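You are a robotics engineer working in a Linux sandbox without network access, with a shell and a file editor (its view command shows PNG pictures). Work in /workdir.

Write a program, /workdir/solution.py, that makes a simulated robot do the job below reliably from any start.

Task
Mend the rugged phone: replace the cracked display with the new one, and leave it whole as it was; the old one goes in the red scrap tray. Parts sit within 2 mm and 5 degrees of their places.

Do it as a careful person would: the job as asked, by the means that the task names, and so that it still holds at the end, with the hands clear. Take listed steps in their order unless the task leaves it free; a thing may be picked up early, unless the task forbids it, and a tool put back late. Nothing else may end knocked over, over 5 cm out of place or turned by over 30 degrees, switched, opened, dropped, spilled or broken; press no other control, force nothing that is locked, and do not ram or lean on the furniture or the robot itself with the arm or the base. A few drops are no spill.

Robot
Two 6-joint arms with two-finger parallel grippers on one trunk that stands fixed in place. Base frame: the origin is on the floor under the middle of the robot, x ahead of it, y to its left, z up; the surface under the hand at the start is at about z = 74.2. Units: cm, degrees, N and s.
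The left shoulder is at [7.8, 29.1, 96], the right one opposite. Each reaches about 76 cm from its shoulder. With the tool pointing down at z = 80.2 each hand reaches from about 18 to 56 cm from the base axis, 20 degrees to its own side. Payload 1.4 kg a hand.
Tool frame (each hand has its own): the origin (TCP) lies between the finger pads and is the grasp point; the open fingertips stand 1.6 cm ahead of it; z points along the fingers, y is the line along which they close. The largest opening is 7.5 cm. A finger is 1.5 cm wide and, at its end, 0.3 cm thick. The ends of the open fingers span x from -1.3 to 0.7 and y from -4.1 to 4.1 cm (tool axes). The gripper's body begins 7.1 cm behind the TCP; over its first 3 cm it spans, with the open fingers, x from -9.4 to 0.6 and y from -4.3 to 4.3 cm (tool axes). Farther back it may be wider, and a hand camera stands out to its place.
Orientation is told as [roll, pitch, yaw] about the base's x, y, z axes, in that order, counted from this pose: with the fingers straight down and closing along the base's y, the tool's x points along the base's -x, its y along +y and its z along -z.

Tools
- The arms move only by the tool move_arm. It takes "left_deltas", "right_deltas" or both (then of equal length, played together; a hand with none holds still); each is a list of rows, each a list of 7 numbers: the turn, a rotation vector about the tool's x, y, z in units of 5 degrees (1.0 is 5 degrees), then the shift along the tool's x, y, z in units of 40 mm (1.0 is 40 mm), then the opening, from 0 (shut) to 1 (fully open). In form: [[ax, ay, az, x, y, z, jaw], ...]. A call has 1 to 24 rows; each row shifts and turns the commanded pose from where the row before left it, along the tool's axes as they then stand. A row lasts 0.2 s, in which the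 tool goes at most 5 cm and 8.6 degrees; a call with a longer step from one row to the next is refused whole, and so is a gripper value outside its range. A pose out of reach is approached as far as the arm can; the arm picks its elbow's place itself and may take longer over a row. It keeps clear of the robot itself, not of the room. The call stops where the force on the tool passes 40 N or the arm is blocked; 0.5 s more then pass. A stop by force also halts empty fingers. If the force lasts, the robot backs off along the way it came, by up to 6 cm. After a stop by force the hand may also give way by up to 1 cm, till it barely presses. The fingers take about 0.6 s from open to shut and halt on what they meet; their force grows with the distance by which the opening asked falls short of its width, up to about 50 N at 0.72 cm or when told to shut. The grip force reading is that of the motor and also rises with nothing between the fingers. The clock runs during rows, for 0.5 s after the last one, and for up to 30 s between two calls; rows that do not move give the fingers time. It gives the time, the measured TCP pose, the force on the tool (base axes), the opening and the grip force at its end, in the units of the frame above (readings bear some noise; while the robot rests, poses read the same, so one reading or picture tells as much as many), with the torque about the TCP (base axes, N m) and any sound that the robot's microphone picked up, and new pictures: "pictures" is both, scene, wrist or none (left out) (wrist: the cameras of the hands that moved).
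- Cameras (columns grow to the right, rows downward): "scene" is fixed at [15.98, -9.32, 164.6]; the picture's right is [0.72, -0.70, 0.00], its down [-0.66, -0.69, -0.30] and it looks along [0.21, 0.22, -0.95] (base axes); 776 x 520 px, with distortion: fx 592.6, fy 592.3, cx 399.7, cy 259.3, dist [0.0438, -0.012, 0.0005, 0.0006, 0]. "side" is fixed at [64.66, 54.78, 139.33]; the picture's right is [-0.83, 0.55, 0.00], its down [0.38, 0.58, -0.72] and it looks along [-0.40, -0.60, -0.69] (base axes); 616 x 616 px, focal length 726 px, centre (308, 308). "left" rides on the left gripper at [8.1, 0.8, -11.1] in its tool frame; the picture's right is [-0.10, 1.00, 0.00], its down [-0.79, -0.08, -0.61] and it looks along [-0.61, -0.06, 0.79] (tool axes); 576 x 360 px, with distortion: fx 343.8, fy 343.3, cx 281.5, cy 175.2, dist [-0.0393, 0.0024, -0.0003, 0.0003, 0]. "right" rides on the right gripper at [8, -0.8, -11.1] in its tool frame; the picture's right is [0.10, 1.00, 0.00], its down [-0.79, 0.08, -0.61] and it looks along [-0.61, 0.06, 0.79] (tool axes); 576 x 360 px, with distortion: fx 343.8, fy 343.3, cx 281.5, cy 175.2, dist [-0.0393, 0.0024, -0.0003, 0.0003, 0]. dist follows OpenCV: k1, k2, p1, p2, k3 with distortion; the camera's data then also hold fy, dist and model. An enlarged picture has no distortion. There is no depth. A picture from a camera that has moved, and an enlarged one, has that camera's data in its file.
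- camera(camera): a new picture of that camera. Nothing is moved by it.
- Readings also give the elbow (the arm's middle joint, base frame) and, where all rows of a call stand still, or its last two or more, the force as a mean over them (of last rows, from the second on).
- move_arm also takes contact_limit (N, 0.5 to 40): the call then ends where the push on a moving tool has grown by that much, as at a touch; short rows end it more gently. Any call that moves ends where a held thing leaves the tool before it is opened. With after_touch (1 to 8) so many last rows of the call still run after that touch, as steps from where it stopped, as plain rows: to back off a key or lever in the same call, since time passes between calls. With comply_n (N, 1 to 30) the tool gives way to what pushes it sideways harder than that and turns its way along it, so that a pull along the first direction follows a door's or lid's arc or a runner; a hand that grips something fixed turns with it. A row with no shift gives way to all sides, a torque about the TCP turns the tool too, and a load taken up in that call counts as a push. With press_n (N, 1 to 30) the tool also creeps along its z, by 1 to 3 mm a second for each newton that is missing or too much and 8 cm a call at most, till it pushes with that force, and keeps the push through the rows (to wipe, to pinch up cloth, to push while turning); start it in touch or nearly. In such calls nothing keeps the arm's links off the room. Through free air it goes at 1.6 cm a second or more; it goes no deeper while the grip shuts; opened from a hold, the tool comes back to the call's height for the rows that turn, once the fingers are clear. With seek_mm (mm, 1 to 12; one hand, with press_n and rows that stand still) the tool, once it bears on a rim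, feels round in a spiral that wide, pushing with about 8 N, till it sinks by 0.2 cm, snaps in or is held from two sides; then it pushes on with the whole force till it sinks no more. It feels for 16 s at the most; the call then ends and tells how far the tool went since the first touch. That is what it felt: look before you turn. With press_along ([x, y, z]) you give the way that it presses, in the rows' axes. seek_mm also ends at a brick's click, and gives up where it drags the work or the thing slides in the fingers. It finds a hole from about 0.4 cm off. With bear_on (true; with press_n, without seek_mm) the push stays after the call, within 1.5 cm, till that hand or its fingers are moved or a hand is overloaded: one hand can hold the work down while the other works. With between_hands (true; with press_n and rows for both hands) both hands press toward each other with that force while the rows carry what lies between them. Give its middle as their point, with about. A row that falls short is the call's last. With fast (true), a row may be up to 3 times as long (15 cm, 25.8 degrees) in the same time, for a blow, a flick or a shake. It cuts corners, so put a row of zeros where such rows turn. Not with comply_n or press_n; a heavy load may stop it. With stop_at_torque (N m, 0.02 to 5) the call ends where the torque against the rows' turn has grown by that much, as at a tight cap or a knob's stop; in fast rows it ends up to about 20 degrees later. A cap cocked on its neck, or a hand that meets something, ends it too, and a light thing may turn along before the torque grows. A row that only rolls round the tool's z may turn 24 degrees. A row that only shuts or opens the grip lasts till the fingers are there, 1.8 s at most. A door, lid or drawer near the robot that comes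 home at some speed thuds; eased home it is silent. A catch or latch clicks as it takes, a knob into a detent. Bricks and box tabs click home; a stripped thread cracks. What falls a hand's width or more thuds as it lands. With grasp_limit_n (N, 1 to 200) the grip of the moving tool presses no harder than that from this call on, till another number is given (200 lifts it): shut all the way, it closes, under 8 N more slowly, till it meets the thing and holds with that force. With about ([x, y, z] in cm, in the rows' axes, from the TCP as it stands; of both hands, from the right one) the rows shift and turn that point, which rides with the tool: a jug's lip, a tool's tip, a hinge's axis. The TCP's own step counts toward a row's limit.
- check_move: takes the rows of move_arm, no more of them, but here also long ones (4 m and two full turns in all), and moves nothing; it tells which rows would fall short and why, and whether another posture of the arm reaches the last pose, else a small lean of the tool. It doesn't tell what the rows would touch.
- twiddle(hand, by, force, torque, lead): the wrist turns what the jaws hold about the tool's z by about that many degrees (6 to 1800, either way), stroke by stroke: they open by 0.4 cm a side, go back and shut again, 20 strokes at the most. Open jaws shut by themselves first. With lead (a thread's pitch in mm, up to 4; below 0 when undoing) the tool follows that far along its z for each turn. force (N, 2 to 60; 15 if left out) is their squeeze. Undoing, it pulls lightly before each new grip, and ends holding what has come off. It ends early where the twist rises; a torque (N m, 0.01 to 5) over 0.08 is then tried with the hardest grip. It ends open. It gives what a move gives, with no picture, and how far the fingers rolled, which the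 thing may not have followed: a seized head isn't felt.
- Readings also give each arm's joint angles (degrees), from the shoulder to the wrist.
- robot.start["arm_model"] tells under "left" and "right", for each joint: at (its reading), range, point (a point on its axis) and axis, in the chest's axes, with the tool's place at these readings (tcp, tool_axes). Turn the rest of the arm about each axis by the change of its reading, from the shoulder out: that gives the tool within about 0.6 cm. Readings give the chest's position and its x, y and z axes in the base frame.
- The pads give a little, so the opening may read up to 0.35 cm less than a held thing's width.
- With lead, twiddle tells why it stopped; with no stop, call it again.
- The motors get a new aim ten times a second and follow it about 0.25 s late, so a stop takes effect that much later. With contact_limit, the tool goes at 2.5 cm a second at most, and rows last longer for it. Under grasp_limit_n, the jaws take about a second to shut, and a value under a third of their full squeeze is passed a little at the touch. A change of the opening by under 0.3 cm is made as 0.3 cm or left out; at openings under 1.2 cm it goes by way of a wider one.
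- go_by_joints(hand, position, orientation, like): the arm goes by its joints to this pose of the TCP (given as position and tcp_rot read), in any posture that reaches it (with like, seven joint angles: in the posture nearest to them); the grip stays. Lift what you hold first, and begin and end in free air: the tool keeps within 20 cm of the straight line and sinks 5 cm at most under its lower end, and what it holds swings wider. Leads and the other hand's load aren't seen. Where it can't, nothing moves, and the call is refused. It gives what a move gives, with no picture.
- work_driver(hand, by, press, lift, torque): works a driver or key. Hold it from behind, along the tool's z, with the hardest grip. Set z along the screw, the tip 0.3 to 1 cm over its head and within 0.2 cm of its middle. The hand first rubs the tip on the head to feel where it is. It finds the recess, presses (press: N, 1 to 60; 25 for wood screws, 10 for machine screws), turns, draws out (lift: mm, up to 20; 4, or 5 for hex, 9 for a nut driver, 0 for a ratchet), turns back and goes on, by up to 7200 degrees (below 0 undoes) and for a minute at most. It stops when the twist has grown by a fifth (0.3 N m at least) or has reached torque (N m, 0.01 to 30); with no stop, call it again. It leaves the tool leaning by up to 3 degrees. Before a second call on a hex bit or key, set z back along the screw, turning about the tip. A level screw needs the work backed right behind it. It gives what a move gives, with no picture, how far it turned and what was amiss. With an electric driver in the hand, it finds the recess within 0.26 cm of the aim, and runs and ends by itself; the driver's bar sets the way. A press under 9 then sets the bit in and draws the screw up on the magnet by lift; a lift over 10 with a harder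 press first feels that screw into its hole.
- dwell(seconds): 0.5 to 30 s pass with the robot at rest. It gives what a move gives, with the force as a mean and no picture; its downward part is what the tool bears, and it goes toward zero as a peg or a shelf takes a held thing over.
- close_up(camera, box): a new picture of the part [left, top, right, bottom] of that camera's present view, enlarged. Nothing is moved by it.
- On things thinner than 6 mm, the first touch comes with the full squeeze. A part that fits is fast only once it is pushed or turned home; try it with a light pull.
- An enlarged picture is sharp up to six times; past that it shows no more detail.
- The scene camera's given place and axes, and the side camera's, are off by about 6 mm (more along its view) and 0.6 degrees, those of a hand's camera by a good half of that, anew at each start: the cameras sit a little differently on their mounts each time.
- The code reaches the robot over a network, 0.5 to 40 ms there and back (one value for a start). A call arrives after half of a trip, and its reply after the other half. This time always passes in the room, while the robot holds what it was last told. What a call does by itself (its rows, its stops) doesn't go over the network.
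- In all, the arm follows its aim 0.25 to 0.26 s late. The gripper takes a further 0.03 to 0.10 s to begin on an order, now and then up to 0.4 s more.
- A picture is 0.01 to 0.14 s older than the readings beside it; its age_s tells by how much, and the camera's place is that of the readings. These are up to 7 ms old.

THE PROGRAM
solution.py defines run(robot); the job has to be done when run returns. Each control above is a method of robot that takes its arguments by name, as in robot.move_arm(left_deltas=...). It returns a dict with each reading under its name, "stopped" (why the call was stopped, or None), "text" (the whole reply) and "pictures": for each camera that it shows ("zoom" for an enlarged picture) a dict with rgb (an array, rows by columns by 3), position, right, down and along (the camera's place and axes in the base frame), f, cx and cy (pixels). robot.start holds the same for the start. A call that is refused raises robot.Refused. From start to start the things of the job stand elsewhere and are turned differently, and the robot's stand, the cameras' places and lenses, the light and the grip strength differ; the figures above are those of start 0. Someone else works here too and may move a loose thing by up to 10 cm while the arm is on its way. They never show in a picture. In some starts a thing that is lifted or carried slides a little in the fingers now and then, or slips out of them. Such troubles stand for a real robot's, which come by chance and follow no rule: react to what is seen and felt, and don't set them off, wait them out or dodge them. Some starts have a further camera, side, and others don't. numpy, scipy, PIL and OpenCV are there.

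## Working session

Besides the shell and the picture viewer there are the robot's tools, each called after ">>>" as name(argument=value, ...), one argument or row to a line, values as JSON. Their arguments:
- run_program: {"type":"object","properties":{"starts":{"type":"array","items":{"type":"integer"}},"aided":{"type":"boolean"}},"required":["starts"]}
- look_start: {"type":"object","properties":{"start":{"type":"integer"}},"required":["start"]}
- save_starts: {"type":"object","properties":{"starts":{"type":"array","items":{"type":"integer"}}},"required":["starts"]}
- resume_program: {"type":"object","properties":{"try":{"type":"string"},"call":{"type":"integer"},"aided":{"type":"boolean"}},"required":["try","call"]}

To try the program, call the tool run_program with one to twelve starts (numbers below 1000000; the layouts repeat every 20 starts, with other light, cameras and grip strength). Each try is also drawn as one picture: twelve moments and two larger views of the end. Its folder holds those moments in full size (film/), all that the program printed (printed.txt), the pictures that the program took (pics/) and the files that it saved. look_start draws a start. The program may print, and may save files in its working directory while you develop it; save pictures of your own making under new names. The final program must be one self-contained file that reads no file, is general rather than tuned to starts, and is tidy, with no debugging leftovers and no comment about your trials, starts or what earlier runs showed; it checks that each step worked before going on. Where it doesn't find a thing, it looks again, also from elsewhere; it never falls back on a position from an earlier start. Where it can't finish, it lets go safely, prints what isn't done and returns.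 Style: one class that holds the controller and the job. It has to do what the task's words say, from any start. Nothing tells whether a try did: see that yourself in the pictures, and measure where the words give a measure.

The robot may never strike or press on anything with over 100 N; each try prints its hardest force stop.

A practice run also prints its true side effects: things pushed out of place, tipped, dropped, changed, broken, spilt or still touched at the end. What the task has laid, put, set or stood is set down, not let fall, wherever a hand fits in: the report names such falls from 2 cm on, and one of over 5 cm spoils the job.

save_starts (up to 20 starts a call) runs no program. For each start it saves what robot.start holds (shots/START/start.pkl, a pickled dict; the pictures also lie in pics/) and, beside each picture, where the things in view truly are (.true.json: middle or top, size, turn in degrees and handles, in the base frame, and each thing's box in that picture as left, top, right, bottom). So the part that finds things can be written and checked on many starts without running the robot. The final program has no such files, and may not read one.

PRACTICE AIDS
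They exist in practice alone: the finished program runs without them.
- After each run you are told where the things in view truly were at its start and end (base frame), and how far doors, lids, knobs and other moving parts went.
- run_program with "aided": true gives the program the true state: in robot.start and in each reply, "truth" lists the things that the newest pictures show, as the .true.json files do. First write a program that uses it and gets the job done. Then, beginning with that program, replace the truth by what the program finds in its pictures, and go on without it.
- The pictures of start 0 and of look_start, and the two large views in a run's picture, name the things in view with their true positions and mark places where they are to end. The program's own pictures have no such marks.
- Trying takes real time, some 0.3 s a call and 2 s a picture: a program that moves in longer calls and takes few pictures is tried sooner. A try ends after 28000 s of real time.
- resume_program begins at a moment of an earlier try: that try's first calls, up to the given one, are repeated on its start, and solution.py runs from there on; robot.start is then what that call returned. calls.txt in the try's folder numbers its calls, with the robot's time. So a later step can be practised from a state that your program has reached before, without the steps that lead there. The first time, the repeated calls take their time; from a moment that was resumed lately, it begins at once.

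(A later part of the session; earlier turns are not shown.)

```bash
cd /workdir; sed -n 1220,1600p solution.py
```

```text
            spreads['body'] = [.02, .02, 1e-3, 1e-2, 1e-2, .15]
        if loose:
            spreads[loose] = PARTS[loose].get('sway', (.1, .1, .05, .5, .5, 1))
        found = self.match(view, ['fixture', 'body'] + self.on('body'), spreads, search)
        play = np.array([.1, .1, 0, 0, 0, .8])
        self.things['body']['pose'] = twist(np.clip(gap(self.things['body']['pose'], np.eye(4)), -play, play))
        return found

    def see_phone(self, hand, box, search=0, loose=None):
        view = self.picture(hand, box)
        if not (self.match_phone(view, search, loose) or self.match_phone(view, search + 1.8, loose)):
            raise RuntimeError(f'the phone does not look as expected to the {hand} hand')
        return view

    def see(self, hand, name, search=0):
        """Correct a thing's pose by a close picture; says whether it is there."""
        box = THINGS[name].get('view', LONG_VIEW)
        if self.things[name]['on'] == 'body':
            view = self.see_phone(hand, box, search, None if name in self.snapped else name)
            return (self.locate(view, [name], STILL, least=PARTS[name].get('faint', .4))
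                    or self.locate(view, [name], [.5, .5, .3, 4, 4, 8], 1.2, .7))
        view, tilt = self.picture(hand, box), .3 if THINGS[name]['size'][0] < 1 else 1.
        if name in self.astray:
            tilt = 10 if search else 4
            self.match_phone(view, search)
        spread = [1, 1, .5, tilt, tilt, 5] if search else [.2, .2, .15, tilt / 2, tilt / 2, 1.5]
        return self.locate(view, [name], spread, search, .6 - .04 * min(self.attempt, 4) * (search < 1))

    def map_mat(self, view):
        """Note where a picture shows bare mat. The arms may hide it from the scene camera."""
        tone, known = overhead(view, self.scene(view), BENCH)
        mat = cv2.medianBlur((resemblance(tone, SHADE) > .4).astype(np.uint8), 7) > 0
        self.free = np.where(~grown(known != MAT, .6) & (mat | (view['camera'] in HOME)), mat, self.free)

    def vantages(self, hand, near):
        """Wide pictures of the bench from one place after another, beginning with those best for this point."""
        side, middle = 1 if hand == 'left' else -1, self.where('fixture')[1, 3]
        places = [pose([x, middle + side * y, 90], DOWN) for x in (25, 35) for y in (-13, 1, 15, 29)]
        places.sort(key=lambda T: np.linalg.norm(T[:2, 3] + [5, 0] - near))
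        for T in [None] + [T for T in places if self.bend(hand, T)]:
            for each in HOME:
                if T is None or each != hand:
                    self.go_home(each)
            if T is not None:
                self.travel(hand, T)
            view = self.picture('scene' if T is None else hand)
            self.map_mat(view)
            yield view

    def seek(self, hand, name, foot=0):
        """Search the bench for a thing whose foot is about so high, with what it carries.
        A stray part that is to go on the phone counts as found once the left hand has seen it from close by,
        or if it shows very clearly in a place where that hand cannot look at it."""
        def not_its_twin():
            return all(np.linalg.norm(gap(self.where(name), self.where(twin))[:2]) > 1.5 for twin in twins)

        last, wanted = self.where(name), name in self.astray and name != 'cracked display'
        names = [name] + self.on(name) + [part for base in self.on(name) for part in self.on(base)]
        length, width, height = THINGS[name]['size']
        twins = [each for each in self.things if each != name and THINGS[each]['looks'] is THINGS[name]['looks']]
        self.put(name, 'bench', np.eye(4))
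        template = from_above({each: self.things[each] for each in names}, np.hypot(length, width) + 1.5)
        self.put(name, 'bench', last)
        for view in self.vantages(hand, last[:2, 3]):
            others = {key: node for key, node in self.scene(view).items() if key not in names}
            plan = overhead(view, others, BENCH + foot + .8 * height)
            places = (hole_pairs(*plan) if name in BRACKETS else []) + best_places(template, *plan)
            for x, y, yaw in places + [(*last[:2, 3], heading(last))] * (name in self.astray):
                self.put(name, 'bench', flat(x, y, BENCH + foot, yaw))
                share = self.confirm(view, names)
                if share and not_its_twin() and (not wanted or self.inspect(name, share > .9) and not_its_twin()):
                    return
            self.put(name, 'bench', last)
        raise RuntimeError(f'the {name} is nowhere to be seen')

    def inspect(self, name, trusted):
        """Look at a stray part from just above it, if the left hand can get there."""
        T = self.lowered(name, flat(*self.where(name)[:3, 3], heading(self.where(name))))
        grasp, merit = self.best_grasp('left', name, T)
        above = rise(PARTS[name]['size'][2] + 2.5) @ T @ grasp
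        self.go_home('right')
        if not (merit and self.can_reach('left', above)):
            return trusted
        self.grip('left', PARTS[name]['opening'])
        self.travel('left', above)
        return self.see('left', name, 2)

    def confirm(self, view, names):
        """Check a thing's supposed place in an enlarged picture and refine it; gives the share of edges that match."""
        def along_sight(T, height):
            return pose(eye + (T[:3, 3] - eye) * (height - eye[2]) / (T[2, 3] - eye[2]), T[:3, :3])

        name, guess = names[0], self.where(names[0])
        length, width, height = THINGS[name]['size']
        around = corners(span(length + 2), span(width + 2), (0, height))
        uv = pixels(view, apply(placed(self.scene(view), name), around))
        half = np.minimum(np.array([1.6, 1]) * (np.ptp(uv, axis=0) / [3.2, 2]).max(), view['size'] / 2)
        middle = np.clip(uv.mean(0), half, view['size'] - half)
        view = self.picture(view['camera'], [int(v) for v in (*middle - half, *middle + half)])
        eye, tilt = inv(placed(self.scene(view), 'bench'))[:3, 3], 2
        if name in self.astray:
            tilt = 6
            self.put(name, 'bench', along_sight(guess, self.resting(name)[0][2, 3]))
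            self.put(name, 'bench', self.resting(name)[0])
        share = self.locate(view, names, [1, 1, 1, tilt, tilt, 8], 1.5)
        T = self.where(name)
        if name in self.astray:
            self.things[name]['pose'] = along_sight(T, self.lowered(name, along_sight(T, guess[2, 3]))[2, 3])
        else:
            self.put(name, 'bench', along_sight(flat(*T[:3, 3], heading(T)), guess[2, 3]))
        return share

    def calibrate(self, hand):
        """Find the fingers in the hand's own camera, over bare mat."""
        def above(T):
            return T @ pose([-3, 0, 4.6], DOWN)

        near = self.where('fixture')[:2, 3] + [-8 + 4 * self.attempt, 12 if hand == 'left' else -11]
        self.travel(hand, above(self.find_room(hand, 'grey bumper', near, lambda T: self.bend(hand, above(T)))))
        self.grip(hand, 5.3)
        view = self.picture(hand, CLOSE_VIEW)
        scene = {hand: dict(on='camera', pose=inv(view['pose']) @ self.reading(hand))}
        priors = {hand: (scene[hand]['pose'], np.array([.5, .5, .5, .3, .3, .3]))}
        points, tangents = finger_outline(self.opening(hand))
        for reach in (40, 12, 7, 4, 3):
            S = project_edges(view, scene[hand]['pose'], points, tangents)
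            S.update(name=np.full(len(points), hand), a=np.full(len(points), FINGER), b=np.full(len(points), MAT))
            if reach > 12:
                shifts = [find_shifts(view, chosen(S, side * points[:, 1] > 0), np.eye(3), 1.1)[0] for side in (1, -1)]
                seen, quality = pixels(view, S['at'] + np.repeat(shifts, len(points) // 2, 0)), np.ones(len(points))
            else:
                seen, quality = find_edges(view, S, reach)
            miss = adjust(view, scene, priors, S, seen, 2 * quality, min(8, max(1, reach / 3)))
        if ((quality > .2) & (np.abs(miss) < 1.3)).mean() < .75:
            raise RuntimeError(f'the {hand} fingers do not show clearly')
        self.in_camera[hand] = scene[hand]['pose']

    # ------------------------------------------------------------ taking and laying down

    def holds(self, hand, name):
        return -.5 < self.opening(hand) - width_of(name) < .15

    def grasp(self, hand, name, grasp):
        """Bring the open fingers down beside a part, steering by its picture, and shut them on it.
        They go higher where they meet something wider, and lower where they meet nothing."""
        def over(height):
            return self.where(name) @ rise(height) @ grasp

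        part, stray = PARTS[name], name in self.astray
        opening = width_of(name) + .6 if stray else part['opening']
        self.grip(hand, opening)
        self.travel(hand, over(part['size'][2] + 2))
        self.expect(hand, name, 2)
        self.glide(hand, over(part['size'][2] + .6), step=.7)
        self.expect(hand, name, .6)
        sunk = np.clip((self.resting(name)[0] - self.where(name))[2, 3], 0, .3) if stray else 0
        room = self.finger_room(name, over(sunk)) if stray else 0
        height = -np.clip(room, part['tips'] - part['size'][2] + .2, part['tips'] - .05) * stray
        if room + height > -.15:
            self.settle(hand, over(part['size'][2] + .3), ROUGH, 6)
            self.glide(hand, over(height + .03), step=.3)
        for again in range(5) if room + height > -.15 else ():
            self.settle(hand, over(height), [.12, .12, .06, 1, 1, 1.5], 6)
            self.expect(hand, name)
            self.settle(hand, over(height), [.25, .2, .06, 2, 2, 3], 8)
            self.relax(hand)
            if not again and not self.within(hand, over(height), [.3, .3, .12, 3, 3, 4]):
                continue
            self.grip(hand, width_of(name) - 1.1)
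            if self.holds(hand, name):
                if self.things[name]['on'] == 'bench' and not stray:
                    self.spot[name] = self.where(name)
                x, _, z, roll, pitch, _ = gap(grasp @ inv(self.tool(hand)) @ self.where(name), np.eye(4))
                self.put(name, hand, self.tool(hand) @ inv(grasp) @ twist(np.array([x, 0, z, roll, pitch, 0])))
                return
            height += .08 if self.opening(hand) > width_of(name) else -.15
            self.grip(hand, opening)
        if stray:
            self.drag(hand, name)
        raise RuntimeError(f'the fingers did not get hold of the {name}')

    def drag(self, hand, name):
        """Draw a stray part toward lower ground and easier reach: a wide one under the shut fingertips,
        a narrow one pinched by its long sides where the ground beside them is lowest."""
        def effort(shift):
            ground = self.ground(around + shift * 2 / 3, 0, but=name)
            return (ground ** 2).sum() + np.linalg.norm(T[:2, 3] + shift[:2] - EASY_REACH)

        def merit(touch):
            tips = apply(touch, corners(span(.6), np.linspace(-.5, .5, 5) * opening, [1.6]))
            ground = self.ground(tips, .3, pieces_of, name).max() - BENCH
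            return min(self.bend(hand, touch), 50) - 10 * opening * ground - 20 * abs(touch[2, 1])

        T, (length, width, height) = self.lowered(name, self.where(name)), PARTS[name]['size']
        around = apply(T, underside([corners(span(length), span(width + 1.5), [0])]))
        shift = min((turn(z=bearing)[:, 0] * 4.5 for bearing in range(0, 360, 15)), key=effort)
        if length < 1:
            opening, depth, points = 4., .9, corners([0], (0, -1.3, 1.3), [0])
            yaws = heading(T) + np.array([-90, 90, -110, 110, -70, 70])
        else:
            opening, depth, points, yaws = 0., 2.4, [[PARTS[name].get('drag_at', 0), 0, height]], [0, -70]
        touches = [pose(point, turn(roll, -lean, yaw) @ DOWN) @ rise(-1.6)
                   for yaw, point, lean, roll in itertools.product(yaws, apply(T, points), (0, 15, 30), (0, -20, 20))]
        touch = next((T for T in sorted(touches, key=merit, reverse=True)
                      if self.bend(hand, T) and self.can_reach(hand, rise(.7 - depth) @ T)), None)
        if touch is None:
            return
        self.lift(hand, 3)
        self.grip(hand, opening)
        self.travel(hand, rise(2) @ touch)
        self.glide(hand, rise(-depth) @ touch, step=.4)
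        self.grip(hand, 0)
        self.glide(hand, pose(shift) @ rise(-depth) @ touch, step=.4)
        self.relax(hand)
        self.grip(hand, opening)
        self.lift(hand, 4)

    def expect(self, hand, name, search=0):
        """Make sure that a thing lies about where and how it did; if not, have the step begin anew."""
        fallen = self.has_fallen(name)
        if self.see(hand, name, search):
            if self.has_fallen(name) == fallen:
                return
            self.astray.add(name)
            raise RuntimeError(f'the {name} does not lie the way up that it should')
        if name == 'tray':
            self.seek(hand, name)
        elif name not in self.snapped:
            self.lose(name)
        raise RuntimeError(f'the {name} was not where it had been')

    def lose(self, name):
        T = self.where(name)
        self.put(name, 'bench', self.lowered(name, flat(*T[:3, 3], heading(T))))
        self.astray.add(name)

    def take(self, hand, name, destination):
        """Pick up a loose part with a grasp that also suits its destination; a stray one where there is room."""
        if self.things[name]['on'] == hand:
            return
        T, stray = self.where(name), name in self.astray
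        alongs = [None] + [0, -2, 2, -4, 4] * (stray and PARTS[name]['size'][0] > 4)
        options = [(merit + 100 * min(self.finger_room(name, T @ grasp), 0) * stray - 2 * rank, grasp)
                   for rank, along in enumerate(alongs)
                   for grasp, merit in self.grasps(hand, name, T, destination, along=along) if merit]
        for _, grasp in sorted(options, key=lambda option: -option[0]):
            if self.can_reach(hand, T @ grasp):
                self.grasp(hand, name, grasp)
                return self.lift(hand, 1.3, .4)
        if stray:
            self.drag(hand, name)
        elif self.things[name]['on'] == 'bench':
            self.astray.add(name)
        raise RuntimeError(f'the {name} is out of reach')

    def lay(self, hand, name, T):
        """Set the held part down at T, let go and see that it lies there."""
        goal = T @ inv(self.things[name]['pose'])
        self.travel(hand, rise(1.2) @ goal)
        self.glide(hand, rise(-.7) @ goal, step=.3)
        self.relax(hand)
        self.put(name, 'bench', flat(*self.where(name)[:2, 3], T[2, 3], heading(self.where(name))))
        self.astray.discard(name)
        self.grip(hand, PARTS[name]['opening'])
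        self.lift(hand, PARTS[name]['size'][2] + 2)
        self.expect(hand, name, 1.3)

    def park(self, hand, name, near, suits):
        """Lay the held part on the nearest free mat that suits."""
        def usable(T):
            bend = min(self.bend(hand, pose(shift) @ T @ held) for shift in ([0, 0, 0], [-1, 0, -1.5]))
            return bend > 42 and suits(T) and self.can_reach(hand, T @ held)

        held = inv(self.things[name]['pose'])
        for _ in range(4):
            T = self.find_room(hand, name, near, usable)
            self.travel(hand, rise(3) @ T @ held)
            self.map_mat(self.picture(hand))
            if any(np.allclose(T, room) for room in self.rooms(name, near, .1)):
                return self.lay(hand, name, T)
        raise RuntimeError(f'there is no room for the {name}')

    def stand_up(self, name):
        """Take a fallen bumper with the hand leaning one way and set it down with the hand leaning the other way,
        from where it rocks upright. If the hand has no room to lean so, move it as it lies to where it has."""
        def roomy(T, lean):
            hand = flat(*T[:2, 3], BENCH, heading(T)) @ grasp_pose(name, lean)
            return (self.bend('left', hand) and self.bend('left', rise(4) @ hand)
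                    and clearance(extents(hand, hand_pieces('left', 7.5)[4:]), others) > .4)

        def move(lean):
            self.park('left', name, (35 + lean / 5, self.where('fixture')[1, 3] + 15), lambda T: roomy(T, lean))

        others = np.concatenate([extents(self.where(each), box_of(each)) for each in self.things if each != name])
        taking, leaving = PARTS[name]['righting']
        if roomy(self.where(name), taking):
            self.grasp('left', name, grasp_pose(name, taking))
            self.lift('left', 3.5, .4)
            self.put(name, 'left', self.tool('left') @ inv(grasp_pose(name, leaving)))
            move(leaving)
        else:
            self.take('left', name, self.where(name))
            move(taking + 4 * np.sign(taking))

    # ------------------------------------------------------------ snap fits

    def rehearse(self, way):
        """Learn the right hand's bias on its way in, before the left hand hides the phone from it."""
        self.grip('right', 0)
        self.way_out = way[:1]
        for T, step, search in zip(way, (3, 1.5), (6, 1.2)):
            self.glide('right', T, step=step)
            self.see_phone('right', LONG_VIEW, search)
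        self.stop_holding()

    def hold_down(self, way):
        """Press the phone into its fixture with the tips of the shut right hand."""
        back, over, touch = way
        self.way_out = [back]
        self.glide('right', back, step=3)
        self.set_aim('right', self.aim['right'])
        self.glide('right', over, step=1.5)
        self.settle('right', over, [.25, .25, .4, 2, 2, 2], 4)
        self.way_out = [self.tool('right'), back]
        self.glide('right', rise(-1.) @ touch, step=.5)
        q = self.joints('right')
        aims = [pushing(self.arm['right'], q, force * downward(touch)) for force in np.linspace(2, self.strength(q), 8)]
        while aims and not self.can_go(right=aims):
            aims.pop()
        if self.part in self.snapped:
            self.command('right', aims)

    def stop_holding(self):
        """Draw the right hand back; after a trouble by a way farther from the left arm."""
        if self.way_out:
            aside = pose([0, -min(self.attempt, 3), 0])
            self.relax('right')
            self.glide('right', *[aside @ T for T in self.way_out], step=1.2)
            self.way_out = []
            self.glide('right', HOME['right'], step=3)
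            self.set_aim('right', self.aim['right'])

    def pull_off(self, name):
        """Pull a snap fit off the phone, which the other hand holds down."""
        for hand in HOME:
            self.go_home(hand)
        grasp, way = self.plan_pull(name)
        self.rehearse(way)
        self.grasp('left', name, grasp)
        self.hold_down(way)
        start = self.tool('left')
        for height in (.7, 1.2, 1.8, 2.5, 3.5):
            if name in self.snapped and self.tool('left')[2, 3] < start[2, 3] + .6:
                self.glide('left', rise(height) @ start, step=.25)
        if name in self.snapped and not (self.tool('left')[2, 3] > start[2, 3] + .6 and self.phone_lies_flat()):
            self.glide('left', rise(-.2) @ start, step=.25)
            raise RuntimeError(f'the {name} did not come off')
        if name == 'bezel':     # it springs up and pivots in the fingers; the phone levels it again
            self.glide('left', rise(.4) @ start, step=.3)
        self.stop_holding()
        self.glide('left', rise(2) @ start, step=.4)
        self.snapped.discard(name)
        self.see_fit(name, 1)

    def phone_lies_flat(self):
        view = self.picture('left', LONG_VIEW)
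        return self.match_phone(view, .6) and self.match(view, ['body'] + self.on('body'), dict(body=STILL), least=.75)

    def press(self, name, most):
        """Push down harder and harder until the part snaps in, or the force reads more than most."""
        q = self.joints('left')
        for force in range(8, 49, 4):
            if name not in self.snapped and self.reply['left_ft_force'][2] < most:
                self.command('left', [pushing(self.arm['left'], q, [0, 0, -force])] * 2)
        self.relax('left')

    def press_home(self, name):
        """Press on a snap fit that lies on its seat, with a fingertip on either side of its middle."""
        def over(height):
            return rise(height) @ self.seat(name) @ touch
```

```bash
cd /workdir; sed -n 1600,1942p solution.py
```

```text
        part = PARTS[name]
        grasp, _ = self.best_grasp('left', name, self.seat(name) @ pose([-part['along'], 0, 0]))
        touch = pose([-part['along'], 0, part['size'][2] - part['tips']]) @ grasp
        self.grip('left', 5.)
        self.travel('left', over(1.8))
        self.see_phone('left', LONG_VIEW, 1.2)
        self.glide('left', over(.7), step=.5)
        self.settle('left', stepped(over(.1), self.slant('left') * .5), [.2, .07, .2, 1, 1, 1])
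        self.lower('left', over(-.1)[2, 3])
        self.press(name, 31)
        self.lift('left', 2)

    # ------------------------------------------------------------ fitting

    def measure_hold(self, name):
        """See how the part sits in the left hand, over the bare place that it came from."""
        above = rise(1.3) @ self.spot[name] @ inv(self.things[name]['pose'])
        if np.linalg.norm(gap(above, self.tool('left'))[:3]) > 2:
            self.travel('left', above)
        self.put(name, 'left', self.where(name))
        self.felt = False
        view = self.picture('left', PARTS[name]['view'])
        slid, least = (.05, .52) if 'bumper' in name else (.2, .65)     # the fingers hide a bumper's sides
        if not (self.match(view, [name], {name: [slid, .05, slid, .3, .3, .3]}, .4, least)
                or self.match(view, [name], {name: [.5, .1, .5, 1, 8, 1]}, 1.2, .6 - .04 * self.attempt)):
            raise RuntimeError(f'the {name} does not show clearly in the hand')

    def see_fit(self, name, search=0):
        """See the phone, and whether the part that is held over it has slid or even pivoted in the fingers."""
        view = self.see_phone('left', PARTS[name]['view'], search)
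        self.things[name]['shape'] = PARTS[name]['looks'][PARTS[name].get('aloft', 0)]
        kept, depth = self.match(view, [name], {name: STILL}, least=0), .02 if 'perch' in PARTS[name] else .4
        if any(self.match(view, [name], {name: [.4, .05, depth, .5, pivot, .5]}, .8, max(.75, kept + .2))
               for pivot, poor in ((.5, .75), (5, .55)) if kept < poor):
            self.felt = False

    def feel(self, name):
        """A picture tells little of how far off the held part is: rest it beside its seat, on the pegs or on a rail."""
        aside, height = PARTS[name]['perch']
        self.lower('left', self.align(name, (0, aside), FINE * [2, 1.5, 2, 2, 2, 2]) + height - .6)
        self.see_fit(name)
        eye, part = self.tool('left') @ inv(self.in_camera['left']), self.where(name)
        line = (part @ mark_of(name) - eye)[:3, 3]
        correction = pose(line * (height - self.off_seat(name)[2]) / line[2])
        self.things[name]['pose'] = inv(self.tool('left')) @ correction @ part
        self.felt = True

    def align(self, name, shift, tolerance=FINE):
        """Bring the held part to where lowering it by the shoulder will take it into its seat, shifted
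        so. Gives the tool's height for the seated part."""
        def over(height):
            entering = rise(entry) @ self.seat(name) @ pose([*shift, 0]) @ inv(self.things[name]['pose'])
            return stepped(entering, self.slant('left') * (height - entry))

        entry = PARTS[name]['entry']
        self.glide('left', over(entry + .55), step=.5)
        for _ in range(5):
            self.settle('left', over(entry + .45), tolerance)
            self.see_fit(name)
            if self.within('left', over(entry + .45), 1.4 * tolerance):
                break
        return over(0)[2, 3]

    def fit(self, name):
        """Bring the held part into its seat; where it rides on something, try a little aside."""
        part = PARTS[name]
        above = rise(part['entry'] + 1.2) @ self.seat(name) @ inv(self.things[name]['pose'])
        if not self.bend('left', above):
            raise RuntimeError(f'the {name} is askew in the fingers')
        self.travel('left', above)
        self.see_fit(name, 1.5)
        if 'bumper' in name:
            ways = (.35, .5, .25), (.35, .8, .45), (.55, .65, .65), (.7, .5, .1), (.2, .8, .85)
            tries = (self.hook_on(name, *way) for way in ways)
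        else:
            steps = np.array([(0, 0), (0, 0), (1, 0), (-1, 0), (0, -1), (0, 1), (2, 0), (-2, 0)])
            tries = (self.set_in(name, shift) for shift in steps * min(.07, .7 * part['play'][0]) + [part['lead'], 0])
        if not any(tries):
            self.misfits += 1
            raise RuntimeError(f'the {name} does not go into its seat')

    def set_in(self, name, shift):
        """Lower a part until it or the fingers rest, and see whether it is in its seat."""
        if 'perch' in PARTS[name] and not self.felt:
            self.feel(name)
        self.lower('left', self.align(name, shift) - (.5 if name in BRACKETS else .3))
        self.see_fit(name)
        self.felt &= -.15 < self.off_seat(name)[2] < .48
        room = self.finger_room(name, self.seat(name) @ inv(self.things[name]['pose']))
        held_up = np.clip(-room, 0, .1) if 'display' in name else 0
        return self.sits(name, held_up) and (self.felt or 'perch' not in PARTS[name])

    def hook_on(self, name, beyond, above, draw):
        """Lower a bumper to so far beyond and above its seat, draw it so far back against the phone's end and
        press it on. If it stays high it rides on the bezel, where a push would tip the phone."""
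        end = np.sign(PARTS[name]['seat'][0, 3])
        self.grip('left', width_of(name) - 1.1, 50)
        self.lower('left', self.align(name, (beyond * end, 0)) + above)
        for height in (min(self.off_seat(name)[2] - .05, .35), -.1):
            drawn = self.seat(name) @ pose([-draw * end, 0, height])
            self.glide('left', drawn @ inv(self.things[name]['pose']), step=.2)
        if self.off_seat(name)[2] < .45:
            self.press(name, 27)
        return name in self.snapped

    def sits(self, name, held_up=0):
        x, y, z, _, _, yaw = self.off_seat(name)
        return ([abs(x), abs(y), z - held_up, abs(yaw)] < np.multiply(PARTS[name]['play'], 1 + self.misfits / 5)).all()

    def hover(self, name, along=None):
        """Bring the left hand to where it has a good view of a part's seat."""
        grasp, _ = self.best_grasp('left', name, self.seat(name), along=along)
        self.travel('left', rise(2.2) @ self.seat(name) @ grasp)

    def seen_seated(self, name, search=.8):
        """See whether a part sits; the display at both ends, as it looks much the same with one of them lifted."""
        self.expect('left', name, search)
        if 'display' in name and self.sits(name):
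            self.hover(name, 5)
            self.expect('left', name, search)
        return self.sits(name) and (name not in BRACKETS or self.pegs_show(name))

    def pegs_show(self, name):
        """A bracket that leans on the pegs has much the same outline as one that sits, but dark holes."""
        view, patch = self.picture('left', CLOSE_VIEW), underside([corners(span(.1), span(.1), [.39])], .04)
        points = apply(placed(self.scene(view), name), patch + np.array([[[0, y, 0]] for y in (0, 1.59, -1.59)]))
        top, *holes = read_at(view['rgb'], pixels(view, points)).min(-1).mean(1)
        return min(holes) > .26 * top

    def check_seat(self, name):
        if not self.seen_seated(name):
            self.misfits += 1
            raise RuntimeError(f'the {name} does not sit in its seat')

    def still_sits(self, name):
        if name not in self.on('body'):
            return False
        self.grip('left', PARTS[name]['opening'])
        self.hover(name)
        return self.seen_seated(name, 1.5)

    # ------------------------------------------------------------ the job's steps

    def find_phone(self):
        self.put('fixture', 'bench', flat(42, 8, BENCH, 0))
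        self.put('body', 'fixture', self.where('fixture'))
        for name in list(PARTS)[:-1]:
            self.put(name, 'body', self.seat(name))
        self.seek('left', 'fixture')

    def find_others(self):
        phone = self.where('fixture')
        self.put('worktop', 'bench', phone)
        self.put('tray', 'bench', phone @ pose([0, -20, 0]))
        self.seek('right', 'tray')
        self.put('new display', 'bench', phone @ pose([0, 15, 0]))
        self.seek('left', 'new display', 1.1)
        self.spot['new display'] = self.where('new display')
        self.put('rest', 'bench', rise(-1.1) @ self.where('new display'))

    def get_bearings(self, hand):
        display = self.where('cracked display')
        self.travel(hand, rise(6) @ display @ self.best_grasp(hand, 'cracked display', display)[0])
        self.see_phone(hand, LONG_VIEW, 5)

    def get_ready(self, hand):
        self.calibrate(hand)
        if hand == 'left':
            self.get_bearings(hand)
        else:
            self.go_home(hand)

    def turn_to(self, name):
        """Begin work on a part. If it has strayed, find it; it may have fallen just about into its seat."""
        self.part = name
        if not self.on('right'):
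            self.go_home('right')
        if name in self.astray and self.things[name]['on'] == 'bench' and not self.has_fallen(name):
            self.seek('left' if self.where(name)[1, 3] > 0 else 'right', name, 1)
            if (np.abs(self.off_seat(name)) < [.5, .5, .6, 5, 5, 4]).all():
                self.put(name, 'body', self.where(name))
                self.astray.discard(name)
        if self.has_fallen(name):
            self.stand_up(name)

    def parking(self, name):
        """Where a part that is to go back on had best wait, and a test of whether it can be fetched from a place."""
        least = min(48, self.best_grasp('left', name, self.seat(name))[1] - 2)
        near = apply(self.where('fixture'), [PARTS[name]['seat'][0, 3] / 2, 11, 0])[:2]
        return near, lambda T: self.best_grasp('left', name, T, pose([-2, 0, 0]) @ T, self.seat(name))[1] > least

    def keep_room(self):
        grasp, _ = self.plan_pull('bezel')
        near, suits = self.parking('bezel')
        room = self.find_room('left', 'bezel', near, lambda T: suits(T) and self.bend('left', T @ grasp) > 45)
        self.put('reserve', 'bench', room)

    def remove(self, name):
        """Take a part off the phone, or from wherever it has strayed, and lay it on the mat."""
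        self.turn_to(name)
        if name in SNAP_FITS and not self.attempt:      # a stray pop is no proof that it is loose
            self.snapped.add(name)
        if name in self.snapped:
            self.pull_off(name)
        elif self.things[name]['on'] == 'bench' and name not in self.astray:
            return
        self.set_aside(name)

    def set_aside(self, name):
        self.take('left', name, self.where(name))
        if name == 'bezel':
            self.things.pop('reserve', None)
        self.park('left', name, *self.parking(name))

    def scrap(self, name):
        """Lay the old display in the tray; if no hand reaches both, pass it on by way of the mat."""
        def in_tray():
            return self.where('tray') @ rise(.4)

        def merit(hand, *places):
            return self.best_grasp(hand, name, *places)[1]

        self.turn_to(name)
        for _ in range(3):
            outline = np.abs(apply(inv(in_tray()) @ self.where(name), box_of(name)[0]))
            if self.things[name]['on'] == 'bench' and (outline < [7.9, 5.4, 1.2]).all():
                return self.go_home('right')
            hand, other = sorted(HOME, reverse=True, key=lambda hand: (
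                name in self.on(hand), merit(hand, self.where(name), in_tray()), merit(hand, self.where(name))))
            self.go_home(other)
            if hand == 'right' and self.bias[hand] is NO_BIAS and self.things[name]['on'] == 'body':
                self.get_bearings(hand)
            self.take(hand, name, in_tray() if merit(hand, self.where(name), in_tray()) else self.where(name))
            held = inv(self.things[name]['pose'])
            if self.bend(hand, rise(4) @ in_tray() @ held):
                self.travel(hand, rise(3.2) @ in_tray() @ held)
                self.expect(hand, 'tray', 2.5)
                self.lay(hand, name, in_tray())
            else:
                self.park(hand, name, (32, 0), lambda T: merit(other, T, in_tray()))
        raise RuntimeError('the tray is out of reach')

    def mount(self, name):
        """Put a part on the phone. After a trouble with the bezel, see to the brackets under it first."""
        self.turn_to(name)
        recheck = name == 'bezel' and self.attempt and name not in self.snapped
        if recheck and name in self.on('body') or name in self.astray or name in self.on('left'):
            self.set_aside(name)
        for bracket in BRACKETS if recheck else ():
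            if not self.still_sits(bracket):
                self.mount(bracket)
                self.part = name
        self.refasten(name)
        if name not in SNAP_FITS and self.still_sits(name):
            return
        if name in BRACKETS and name in self.on('body'):      # it may lean; the mat levels it
            self.set_aside(name)
        if name not in self.snapped:
            self.take('left', name, self.seat(name))
            self.measure_hold(name)
            self.fit(name)
            self.relax('left')
            self.put(name, 'body', self.seat(name))
            self.grip('left', PARTS[name]['opening'])
            self.lift('left', 2)
        if name in SNAP_FITS and name not in self.snapped:
            self.check_seat(name)
            self.press_home(name)
        if name in self.snapped:
            self.put(name, 'body', self.seat(name))
        elif name in SNAP_FITS:
            raise RuntimeError(f'the {name} did not snap in')
        self.check_seat(name)
        self.refasten(name)

    def refasten(self, name):
        """Press home again what sprang loose while this part was being fitted."""
        for self.part in SNAP_FITS[:SNAP_FITS.index(name)] if name in SNAP_FITS else ():
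            if self.part not in self.snapped:
                self.press_home(self.part)
                self.snapped.add(self.part)
        self.part = name

    def recover(self):
        """After a trouble: note what was lost from the fingers, and get the hands into free air."""
        for hand in HOME:
            for name in self.on(hand):
                if name in self.snapped:
                    self.put(name, 'body', self.seat(name))
                    self.grip(hand, PARTS[name]['opening'])
                elif not self.holds(hand, name):
                    self.lose(name)
        self.stop_holding()
        for hand in HOME:
            self.relax(hand)
            low = BENCH + 9 - self.tool(hand)[2, 3]
            if low > 0 and not self.on(hand):
                self.lift(hand, low)

    def persist(self, step, *arguments):
        """Do a step, trying again after troubles; says whether it got done."""
        self.misfits = 0
        for self.attempt in range(9):
            try:
                if self.attempt:
                    self.recover()
                step(*arguments)
                return True
            except (RuntimeError, self.robot.Refused) as trouble:
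                print(f'Trouble: {trouble}.')
        return False

    def withdraw(self):
        """Lay down whatever is held, if need be where it came from, and clear the hands away."""
        self.recover()
        for hand in HOME:
            for name in self.on(hand):
                if name in self.spot or self.attempt > 1:
                    self.lay(hand, name, self.spot.get(name, self.seat(name)))
                else:
                    self.park(hand, name, self.where(name)[:2, 3], lambda T: True)
            self.go_home(hand)

    def steps(self):
        steps = [('find the phone', self.find_phone), ('find the tray and the new display', self.find_others)]
        steps += [(f'set up the {hand} camera', self.get_ready, hand) for hand in ('right', 'left')]
        steps += [('find room for the bezel', self.keep_room)]
        steps += [(f'take off the {name}', self.remove, name) for name in list(PARTS)[:-2]]
        steps += [('lay the cracked display in the tray', self.scrap, 'cracked display')]
        steps += [(f'fit the {name}', self.mount, name) for name in list(PARTS)[::-1] if name != 'cracked display']
        return steps

    def mend(self):
        steps = self.steps()
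        while steps and self.persist(*steps[0][1:]):
            steps.pop(0)
        self.persist(self.withdraw)
        print('Not done: ' + ', '.join(step[0] for step in steps) + '.' if steps else 'The phone is mended.')


def run(robot):
    Mender(robot).mend()
```

```bash
cd /workdir; ls runs/085_start210; head -c 1500 runs/085_start210/calls.txt; for s in 210 211 213; do echo "== $s"; grep -n -i "reach" runs/085_start$s/calls.txt | cut -c1-300 | head; done
```

```text
calls.txt
film
film.png
pics
printed.txt
solution.py
1 1.4 s move_arm
2 2.1 s go_by_joints
3 4.8 s move_arm
4 5.6 s go_by_joints
5 5.6 s camera
6 6.9 s close_up
7 8.7 s camera
8 9.6 s close_up
9 9.7 s camera
10 10.7 s close_up
11 14.7 s move_arm
12 15.4 s go_by_joints
13 17.6 s move_arm
14 17.6 s close_up
15 20.8 s move_arm
16 21.5 s go_by_joints
17 25.0 s move_arm
18 25.8 s go_by_joints
19 28.0 s move_arm
20 28.0 s close_up
21 30.0 s move_arm
22 30.7 s go_by_joints
23 30.8 s close_up
24 31.5 s check_move
25 31.5 s check_move
26 37.0 s check_move
27 42.1 s check_move
28 46.1 s check_move
29 48.2 s check_move
30 55.2 s move_arm
31 56.0 s go_by_joints
32 56.0 s check_move
33 59.9 s check_move
34 62.6 s check_move
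35 65.5 s move_arm
36 68.8 s move_arm
37 68.8 s close_up
38 71.6 s move_arm
39 71.6 s close_up
40 72.7 s move_arm
41 75.2 s move_arm
42 78.5 s move_arm
43 79.3 s go_by_joints
44 80.6 s move_arm
45 84.1 s move_arm
46 84.9 s go_by_joints
47 84.9 s close_up
48 86.8 s move_arm
49 86.8 s close_up
50 89.6 s go_by_joints
51 90.4 s go_by_joints
52 91.1 s go_by_joints
53 93.0 s move_arm
54 93.8 s go_by_joints
55 93.8 s close_up
56 95.7 s move_arm
57 97.2 s move_arm
58 100.6 s move_arm
59 101.3 s go_by_joints
60 103.3 s move_arm
61 104.0 s go_by_joints
62 106.1 s move_arm
63 106.2 s check_move
64 108.3 s move_arm
65 109.6 s move_arm
66 110.7 s move_arm
67 113.5 s move_arm
68 116.8 s move_arm
69 117.5 s go_by_joints
70 118.8 s move_arm
71 118.8 s close_up
72 120.4 s check_move
73 123.3 s move_arm
74 124.1 s go_by_joints
75 124.1 s == 210
== 211
== 213
```

```bash
cd /workdir; cat dev/mk.sh; echo ----; cat dev/harness.py; echo ----; cat dev/cond.py | head -40; grep -l "out of reach" runs/0{6,7,8}*/dev.txt | head -30
```

```text
#!/bin/bash
# mk.sh [RUN:START CALL first-step-text]
cd /workdir; cat dev/p1.py dev/p2.py dev/harness.py > solution.py
if [ -n "$1" ]; then d=$(printf %03d ${1%:*})_start${1#*:}; ls runs/$d/state$(printf %04d $2).pkl; printf "_run=run\ndef run(robot): _run(robot,'$d/state%04d.pkl','$3')\n" $2 >> solution.py; fi
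python3 -m py_compile solution.py; date
----

# ---- development harness
import pickle, os, time as _time, traceback
np.set_printoptions(precision=2,suppress=True,linewidth=170)
class Proxy:
    def __init__(s,robot,n0=0): s._r=robot; s.n=n0; s.start=robot.start; s.Refused=robot.Refused; s.log=[]; s.pic=None; s.truth=[]
    def __getattr__(s,k):
        f=getattr(s._r,k)
        def g(**kw):
            s.n+=1; cut=k=='move_arm' and inject(kw); r=f(**kw)
            if cut: r=dict(r,stopped='INJECTED DROP')
            if 'truth' in r: s.truth=r['truth']
            if k=='close_up' and 'truth' in r and PROXY[1].astray: tell_truth(r['truth'])
            if k in('camera','close_up'):
                p=r['pictures']['zoom' if k=='close_up' else kw['camera']]; cv2.imwrite(f'v{s.n:04d}.png',p['rgb'][:,:,::-1]); s.pic=(s.n,kw['camera'],{a:b for a,b in p.items() if a!='rgb'})
            elif k!='check_move':
                s.log.append(dict(n=s.n,kw=kw,rep={a:b for a,b in r.items() if a not in('pictures','truth','text')}))
                if 'heard' in r['text']: note('HEARD',r['text'].split('heard:')[1].strip()[:60])
                if r['stopped']: note('STOPPED',r['stopped'])
                if 'out of reach' in r['text']: note('REACH',r['text'].split('out of reach')[1][20:170])
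            elif 'would fall short' in r['text']: note('CHECK',r['text'][:200].replace('\n',' '))
            return r
        return g
DROP=dict(on=False,seed=0,at=None,only=None)
def inject(kw):
    m=PROXY[1]
    for h in HOME:
        if h+'_deltas' in kw and DROP['at'] is not None and m.on(h) and m.on(h)[0] not in m.snapped and len(kw[h+'_deltas'])>3:
            n=m.on(h)[0]; rows=kw[h+'_deltas']; T=m.aim[h]; off=inv(m.reading(h))@m.where(n); d=lambda T:np.linalg.norm((T@off)[:2,3]-m.seat(n)[:2,3])
            d0=d(m.reading(h)); ds=[]
            for row in rows: T=T@twist(np.r_[np.array(row[3:6])*4,np.array(row[:3])*5]); ds.append(d(T))
            hit=[i for i,x in enumerate(ds) if (x-DROP['at'])*(d0-DROP['at'])<0 and abs(ds[-1]-d0)>3 or DROP['at']<0 and d0<1 and i==2 and m.where(n)[2,3]>m.seat(n)[2,3]+(.9 if n in SNAP_FITS else -1)]
            if hit:
                i=max(hit[0]-1,0); del rows[i+3:]
                for row in rows[i:]: row[6]=min(1,(width_of(n)+.6)/7.5)
                note('DROP',n,f"at {DROP['at']:.1f}"); DROP['at']=None; return True
def truth_of(m,n):
    ts=[t for t in m.robot.truth if ('bracket' if 'bracket' in n else n) in t['name']]
    if not ts: return ''
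    t=min(ts,key=lambda t:np.linalg.norm(np.array(t['centre'][:2])-m.where(n)[:2,3])); return f"TRUE {t['centre']} {t['foot_top_z']} t{t['tilt']}"
def tell_truth(truth):
    m=PROXY[1]; key={'cracked display':'cracked','new display':'new display','bezel':'bezel'}
    things=truth if isinstance(truth,list) else truth.get('things',[])
    for n in m.astray:
        for t in things:
            if key.get(n,n.split()[1] if 'bracket' in n else n) in t.get('name',''):
                s=f"{t.get('centre')} yaw {t.get('yaw')} tilt {t.get('tilt')}"
                if DROP.get(n)!=s: DROP[n]=s; note('   TRUTH',n,s)
_track=track; TRACKS=[]; PROXY=[]; LOG=open('dev.txt','w')
def note(*a): print(f'[{PROXY[0].n}]',*a,file=LOG,flush=True)
def strip(scene): return {k:dict(on=v['on'],pose=v['pose'],w=None) for k,v in scene.items()}
def track(view,scene,names,spreads,search=0):
    before=strip(scene); r=_track(view,scene,names,spreads,search); m=PROXY[1]
    TRACKS.append(dict(looks={k:[i for i,l in enumerate(THINGS[k]['looks']) if l is t['shape']] for k,t in m.things.items()},astray=set(m.astray),pic=PROXY[0].pic,before=before,after=strip(scene),names=names,spreads=spreads,search=search,r=r,w={h:m.opening(h) for h in m.arm}))
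    note('   see',view['camera'][0],names[0][:7],f's{search:g}',f'{r:.2f}',*[f"{k[:5]}{gap(inv(before[k]['pose'])@scene[k]['pose'],np.eye(4))}" for k in spreads if k!='body' and spreads[k][0]>.01]); return r
def snapshot(m):
    pickle.dump({k:v for k,v in m.__dict__.items() if k not in('robot','reply','arm','steps')},open(f'state{m.robot.n:04d}.pkl','wb'))
def wrap(name,after=None):
    f=getattr(Mender,name)
    def g(m,*a,**k):
        n=m.robot.n
        try: r=f(m,*a,**k)
        except RuntimeError as e:
            if not hasattr(e,'told'): note('TROUBLE in',name,e); e.told=1
            raise
        if after:
            s=after(m,r,*a)
            if s: note(' ',name,s)
        return r
    setattr(Mender,name,g)
def xyh(T): return np.array([*T[:3,3],heading(T)])
wrap('grasp',lambda m,r,h,n,G:f"{n} w={m.opening(h)} lean {np.degrees(np.arcsin(G[0,2])):.0f} held {gap(G@m.things[n]['pose'],np.eye(4))}")
wrap('grip',lambda m,r,h,o,*a:f'w={m.opening(h)}' if m.part and 0<o<width_of(m.part)-.9 and not m.holds(h,m.part) else '')
wrap('lay',lambda m,r,h,n,T:f'{n} {xyh(T)} -> {xyh(m.where(n))}')
wrap('seek',lambda m,r,h,n,*a:f'{n} {xyh(m.where(n))} tilt {Rotation.from_matrix(m.where(n)[:3,:3]).as_euler("xyz",degrees=True)[:2]}')
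wrap('drag',lambda m,r,h,n:n)
wrap('lose',lambda m,r,n:f'{n} {xyh(m.where(n))}')
wrap('calibrate',lambda m,r,h:f'{h} {m.in_camera[h][:3,3]}')
wrap('hold_down',lambda m,r,w:f"tip {apply(inv(m.where('body'))@m.tool('right'),[0,0,1.6])} want {apply(inv(m.where('body'))@w[2],[0,0,1.6])} F {m.reply['right_ft_force']}")
wrap('lower',lambda m,r,h,z:' '.join(f'{n} {m.off_seat(n)}' for n in m.on(h)))
wrap('sits',lambda m,r,n,*a:f'{n} {r} {m.off_seat(n)} {np.array(a)} {truth_of(m,n)}')
wrap('feel',lambda m,r,n:f'{n} {m.off_seat(n)} hold {m.things[n]["pose"][:3,3]} {truth_of(m,n)}')
wrap('align',lambda m,r,n,s,*a:f"{n} {s} -> {m.off_seat(n)[:2]-m.slant('left')[:2]*(m.off_seat(n)[2]-PARTS[n]['entry'])}")
wrap('press',lambda m,r,n,f:f"{n} {n in m.snapped} {m.off_seat(n)}")
wrap('measure_hold',lambda m,r,n:f"{n} {gap(m.things[n]['pose'],np.eye(4))[:3]}")
wrap('plan_pull',lambda m,r,n:f"{n} at {r[0][0,3]:.1f} lean {np.degrees(np.arcsin(r[0][0,2])):.0f} hold {apply(inv(m.where('body'))@r[1][2],[0,0,1.6])[0]:.1f} strength {m.strength(m.posture('right',r[1][2])):.1f} q {m.posture('right',r[1][2]).round()} apart {clearance(extents(r[1][2],hand_pieces('right',0)),extents(m.where(n)@r[0],hand_pieces('left',6.5))):.1f}")
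for _n in('command','glide','see_phone','expect','find_room','pull_off','check_seat','fit','park','take','mount','remove'): wrap(_n)
_persist=Mender.persist
def persist(m,step,*a):
    snapshot(m); note('=====',step.__name__ if step.__name__!='g' else '',*a,f't={m.reply["time_s"]:.0f}'); n=m.robot.n
    if STOP and STOP(step,a,m): raise SystemExit
    if DROP['on'] and a and a[0] in PARTS and (not DROP['only'] or any(k in a[0] for k in DROP['only'])):
        rng=np.random.default_rng([DROP['seed'],int(abs(m.where('tray')[0,3])*1000),list(PARTS).index(a[0]),len(m.on('body')),a[0] in m.on('body')]); DROP['at']=rng.uniform(-1,21 if 'crack' in a[0] else 10)
    else: DROP['at']=None
    r=_persist(m,step,*a); print(n,*a,'ok' if r else 'FAILED',m.attempt or '',end='; '); return r
Mender.persist=persist; STOP=None
def begin(robot,state=None,n0=0):
    if state: n0=int(state[-8:-4])
    p=Proxy(robot,n0); m=Mender(p); PROXY[:]=[p,m]
    if state:
        m.__dict__.update(pickle.load(open('/workdir/runs/'+state,'rb')))
        for k,t in m.things.items(): t['shape']=THINGS[k]['looks'][THINGS[k].get('seated',0) if t['on']=='body' else 0]
    return m
def finish(m): pickle.dump(dict(calls=m.robot.log,tracks=TRACKS),open('log.pkl','wb'))
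def run(robot,state=None,first=None):
    m=begin(robot,state)
    if first:
        steps=m.steps(); i=[k for k,s in enumerate(steps) if first in s[0]][0]; m.steps=lambda:steps[i:]
    try: m.mend()
    except SystemExit: pass
    finally: finish(m); print('calls',m.robot.n,'t',m.reply['time_s'])
wrap('inspect',lambda m,r,n,t:f'{n} {r:.2f} {xyh(m.where(n))}')
OFF={}
_park=Mender.park
def park(m,hand,name,near,suits):
    if name not in OFF: return _park(m,hand,name,near,suits)
    x,dy,yaw=OFF.pop(name); T=flat(x,m.where('fixture')[1,3]+dy,BENCH-.1,yaw)
    try: m.lay(hand,name,T)
    except RuntimeError as e: note('OFFMAT lay',e); m.astray.discard(name)
    m.put(name,'bench',flat(x,T[1,3]-8,BENCH,0)); m.spot[name]=m.where(name); note('OFFMAT',name,xyh(T))
Mender.park=park
wrap('stand_up',lambda m,r,n:f'{n} {xyh(m.where(n))}')
TOPPLE=[]
_remove=Mender.remove
def remove(m,name):
    _remove(m,name)
    if name in TOPPLE:
        TOPPLE.remove(name); was=m.where(name); m.things.pop('reserve',None)
        leaving,taking=(grasp_pose(name,l) for l in PARTS[name]['righting'])
        others=np.concatenate([extents(m.where(e),box_of(e)) for e in m.things if e!=name])
        ok=lambda T:m.bend('left',T)>40 and clearance(extents(T,hand_pieces('left',7.5)[4:]),others)>.5 and m.can_reach('left',T)
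        rng=np.random.default_rng(int(abs(m.where('tray')[0,3])*1000))
        if not ok(was@taking):
            m.take('left',name,was); m.park('left',name,apply(m.where('fixture'),[-2,13,0])[:2],lambda T:ok(T@taking)); was=m.where(name)
        m.grasp('left',name,taking); m.lift('left',1.3,.4); m.put(name,'left',m.tool('left')@inv(leaving))
        near=was[:2,3]+rng.uniform(-8,8,2)
        T=m.find_room('left',name,near,lambda T:ok(T@leaving))
        goal=T@leaving; m.travel('left',rise(1.5)@goal); m.glide('left',rise(-.3)@goal,step=.3); m.relax('left')
        m.put(name,'bench',was); m.grip('left',7.5); m.lift('left',5); note('TOPPLED',name,xyh(T),'was',xyh(was))
Mender.remove=remove
def only(*words):
    _steps=Mender.steps
    Mender.steps=lambda m:[s for s in _steps(m) if len(s)<3 or s[2] in HOME or any(w in s[0] for w in words)]
----
import sys,re,glob
run,a,b=sys.argv[1],int(sys.argv[2]),int(sys.argv[3]); d=f"/workdir/runs/{int(run.split(':')[0]):03d}_start{run.split(':')[1]}"
last=None; out=[]
for l in open(d+'/dev.txt'):
    if not re.match(r"\[\d+\]",l): continue
    n=int(l[1:l.index(']')])
    if not a<=n<=b or 'TRUTH' in l or 'CHECK' in l: continue
    m=re.match(r'\[\d+\]\s+see (\w) (.{1,7}) s(\S+) (\d\.\d\d)',l)
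    if m:
        key=(n,m[2])
        if out and out[-1][0]==key:
            if float(m[4])>out[-1][1]: out[-1]=(key,float(m[4]),l)
            continue
        out.append((key,float(m[4]),l))
    else: out.append((None,0,l))
for k,s,l in out:
    if k is None or s>=float(sys.argv[4] if len(sys.argv)>4 else 0): print(l.rstrip()[:170])
runs/060_start115/dev.txt
runs/060_start99/dev.txt
runs/061_start104/dev.txt
runs/061_start110/dev.txt
runs/061_start111/dev.txt
runs/064_start127/dev.txt
runs/064_start128/dev.txt
runs/064_start130/dev.txt
runs/066_start121/dev.txt
runs/068_start139/dev.txt
runs/069_start137/dev.txt
runs/069_start138/dev.txt
runs/069_start141/dev.txt
runs/069_start146/dev.txt
runs/072_start158/dev.txt
runs/073_start158/dev.txt
runs/075_start159/dev.txt
runs/076_start170/dev.txt
runs/076_start179/dev.txt
runs/080_start12/dev.txt
runs/083_start199/dev.txt
```

```bash
cd /workdir; for f in runs/075_start159 runs/076_start170 runs/076_start179 runs/083_start199 runs/072_start158; do echo "=== $f"; grep -n -B7 -A9 "out of reach" $f/dev.txt | grep -v "  see" | cut -c1-220 | head -24; done
```

```text
=== runs/075_start159
65-[177]   grasp bezel w=5.92 lean 31 held [-0.02  0.    0.06 -0.48 -0.59  0.  ]
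66-[183]   hold_down tip [-0.27  0.57  2.9 ] want [-0.13  0.54  2.95] F [3.1, -0.6, 11.3]
67-[184] HEARD pop
68-[187] REACH as the arm can: row 2 (row 2: the arm would meet the other arm; short by 0.3 cm and 0.0 degrees)
69-right joints allow a turn about the tool's z of: [0.0
70:[189] TROUBLE in command a pose was out of reach of the right arm
72-[207]   lay bezel [42.6  22.6  74.2  -0.17] -> [42.26 22.53 73.99 -0.41]
73-[207] =====  near bracket t=305
=== runs/076_start170
66-[177]   grasp bezel w=5.92 lean 31 held [ 0.07  0.   -0.05 -0.1   0.43 -0.  ]
67-[183]   hold_down tip [-0.89  0.72  3.02] want [-0.44  0.94  2.95] F [-1.3, -2.2, 11.0]
68-[184] HEARD pop
69-[187] REACH as the arm can: row 2 (row 2: the arm would meet the other arm; short by 0.8 cm and 1.0 degrees)
70-right joints allow a turn about the tool's z of: [0.0
71:[189] TROUBLE in command a pose was out of reach of the right arm
73-[207]   lay bezel [41.4  31.   74.2  -0.22] -> [41.99 30.79 74.32 -0.52]
74-[207] =====  near bracket t=306
=== runs/076_start179
64-[158]   grasp bezel w=5.92 lean 31 held [ 0.01 -0.   -0.04 -0.65  0.66  0.  ]
65-[164]   hold_down tip [-0.38  0.81  2.88] want [-0.09  0.84  2.95] F [-0.2, -2.1, 10.6]
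66-[165] HEARD pop
67-[168] REACH as the arm can: row 2 (row 2: the arm would meet the other arm; short by 1.0 cm and 1.0 degrees)
68-right joints allow a turn about the tool's z of: [0.0
69:[170] TROUBLE in command a pose was out of reach of the right arm
71-[188]   lay bezel [42.6  23.2  74.2  -0.12] -> [42.58 22.95 73.99 -0.57]
72-[188] =====  near bracket t=286
--
286-[586] CHECK left hand would fall short: row 2 (row 2: joint 3, 4 at its end (1 is at the shoulder); short by 2.0 cm and 0.0 degrees; another posture of the arm reaches the last pose)
287-[586]   inspect grey bumper 1.00 [ 31.03 -16.66  74.28  -2.84]
289-[589]   grip w=4.0
290-[597]   grip w=4.0
291-[598]   drag grey bumper
292:[598] TROUBLE in take the grey bumper is out of reach
296-[610]   inspect grey bumper 0.89 [ 31.89 -14.12  74.48  -4.09]
=== runs/083_start199
66-[163]   grasp bezel w=5.88 lean 31 held [-0.02  0.   -0.03  0.09  0.15  0.  ]
67-[169]   hold_down tip [-0.36  0.86  2.94] want [-0.1   0.82  2.95] F [0.4, -1.5, 9.5]
68-[170] HEARD pop
69-[173] REACH as the arm can: row 2 (row 2: the arm would meet the other arm; short by 0.6 cm and 1.0 degrees)
70-right joints allow a turn about the tool's z of: [0.0
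71:[175] TROUBLE in command a pose was out of reach of the right arm
73-[193]   lay bezel [43.8  24.4  74.2  -0.16] -> [44.23 24.04 73.95 -0.31]
74-[193] ===== remove near bracket t=335
=== runs/072_start158
203-[433]   inspect near bracket 1.00 [21.08 -2.49 73.85 16.54]
205:[433] TROUBLE in take the near bracket is out of reach
211-[444]   inspect near bracket 0.96 [21.05 -2.52 73.84 16.62]
213:[444] TROUBLE in take the near bracket is out of reach
219-[455]   inspect near bracket 0.99 [21.11 -2.52 73.83 16.64]
221:[455] TROUBLE in take the near bracket is out of reach
227-[466]   inspect near bracket 0.99 [21.08 -2.47 73.83 16.79]
229:[466] TROUBLE in take the near bracket is out of reach
235-[477]   inspect near bracket 0.97 [21.06 -2.48 73.85 16.62]
237:[477] TROUBLE in take the near bracket is out of reach
243-[488]   inspect near bracket 0.99 [21.04 -2.5  73.85 16.79]
245:[488] TROUBLE in take the near bracket is out of reach
251-[499]   inspect near bracket 0.99 [21.06 -2.49 73.84 16.61]
253:[499] TROUBLE in take the near bracket is out of reach
259-[510]   inspect near bracket 0.97 [21.05 -2.51 73.84 16.53]
261:[510] TROUBLE in take the near bracket is out of reach
262-[510] ===== withdraw t=640
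```

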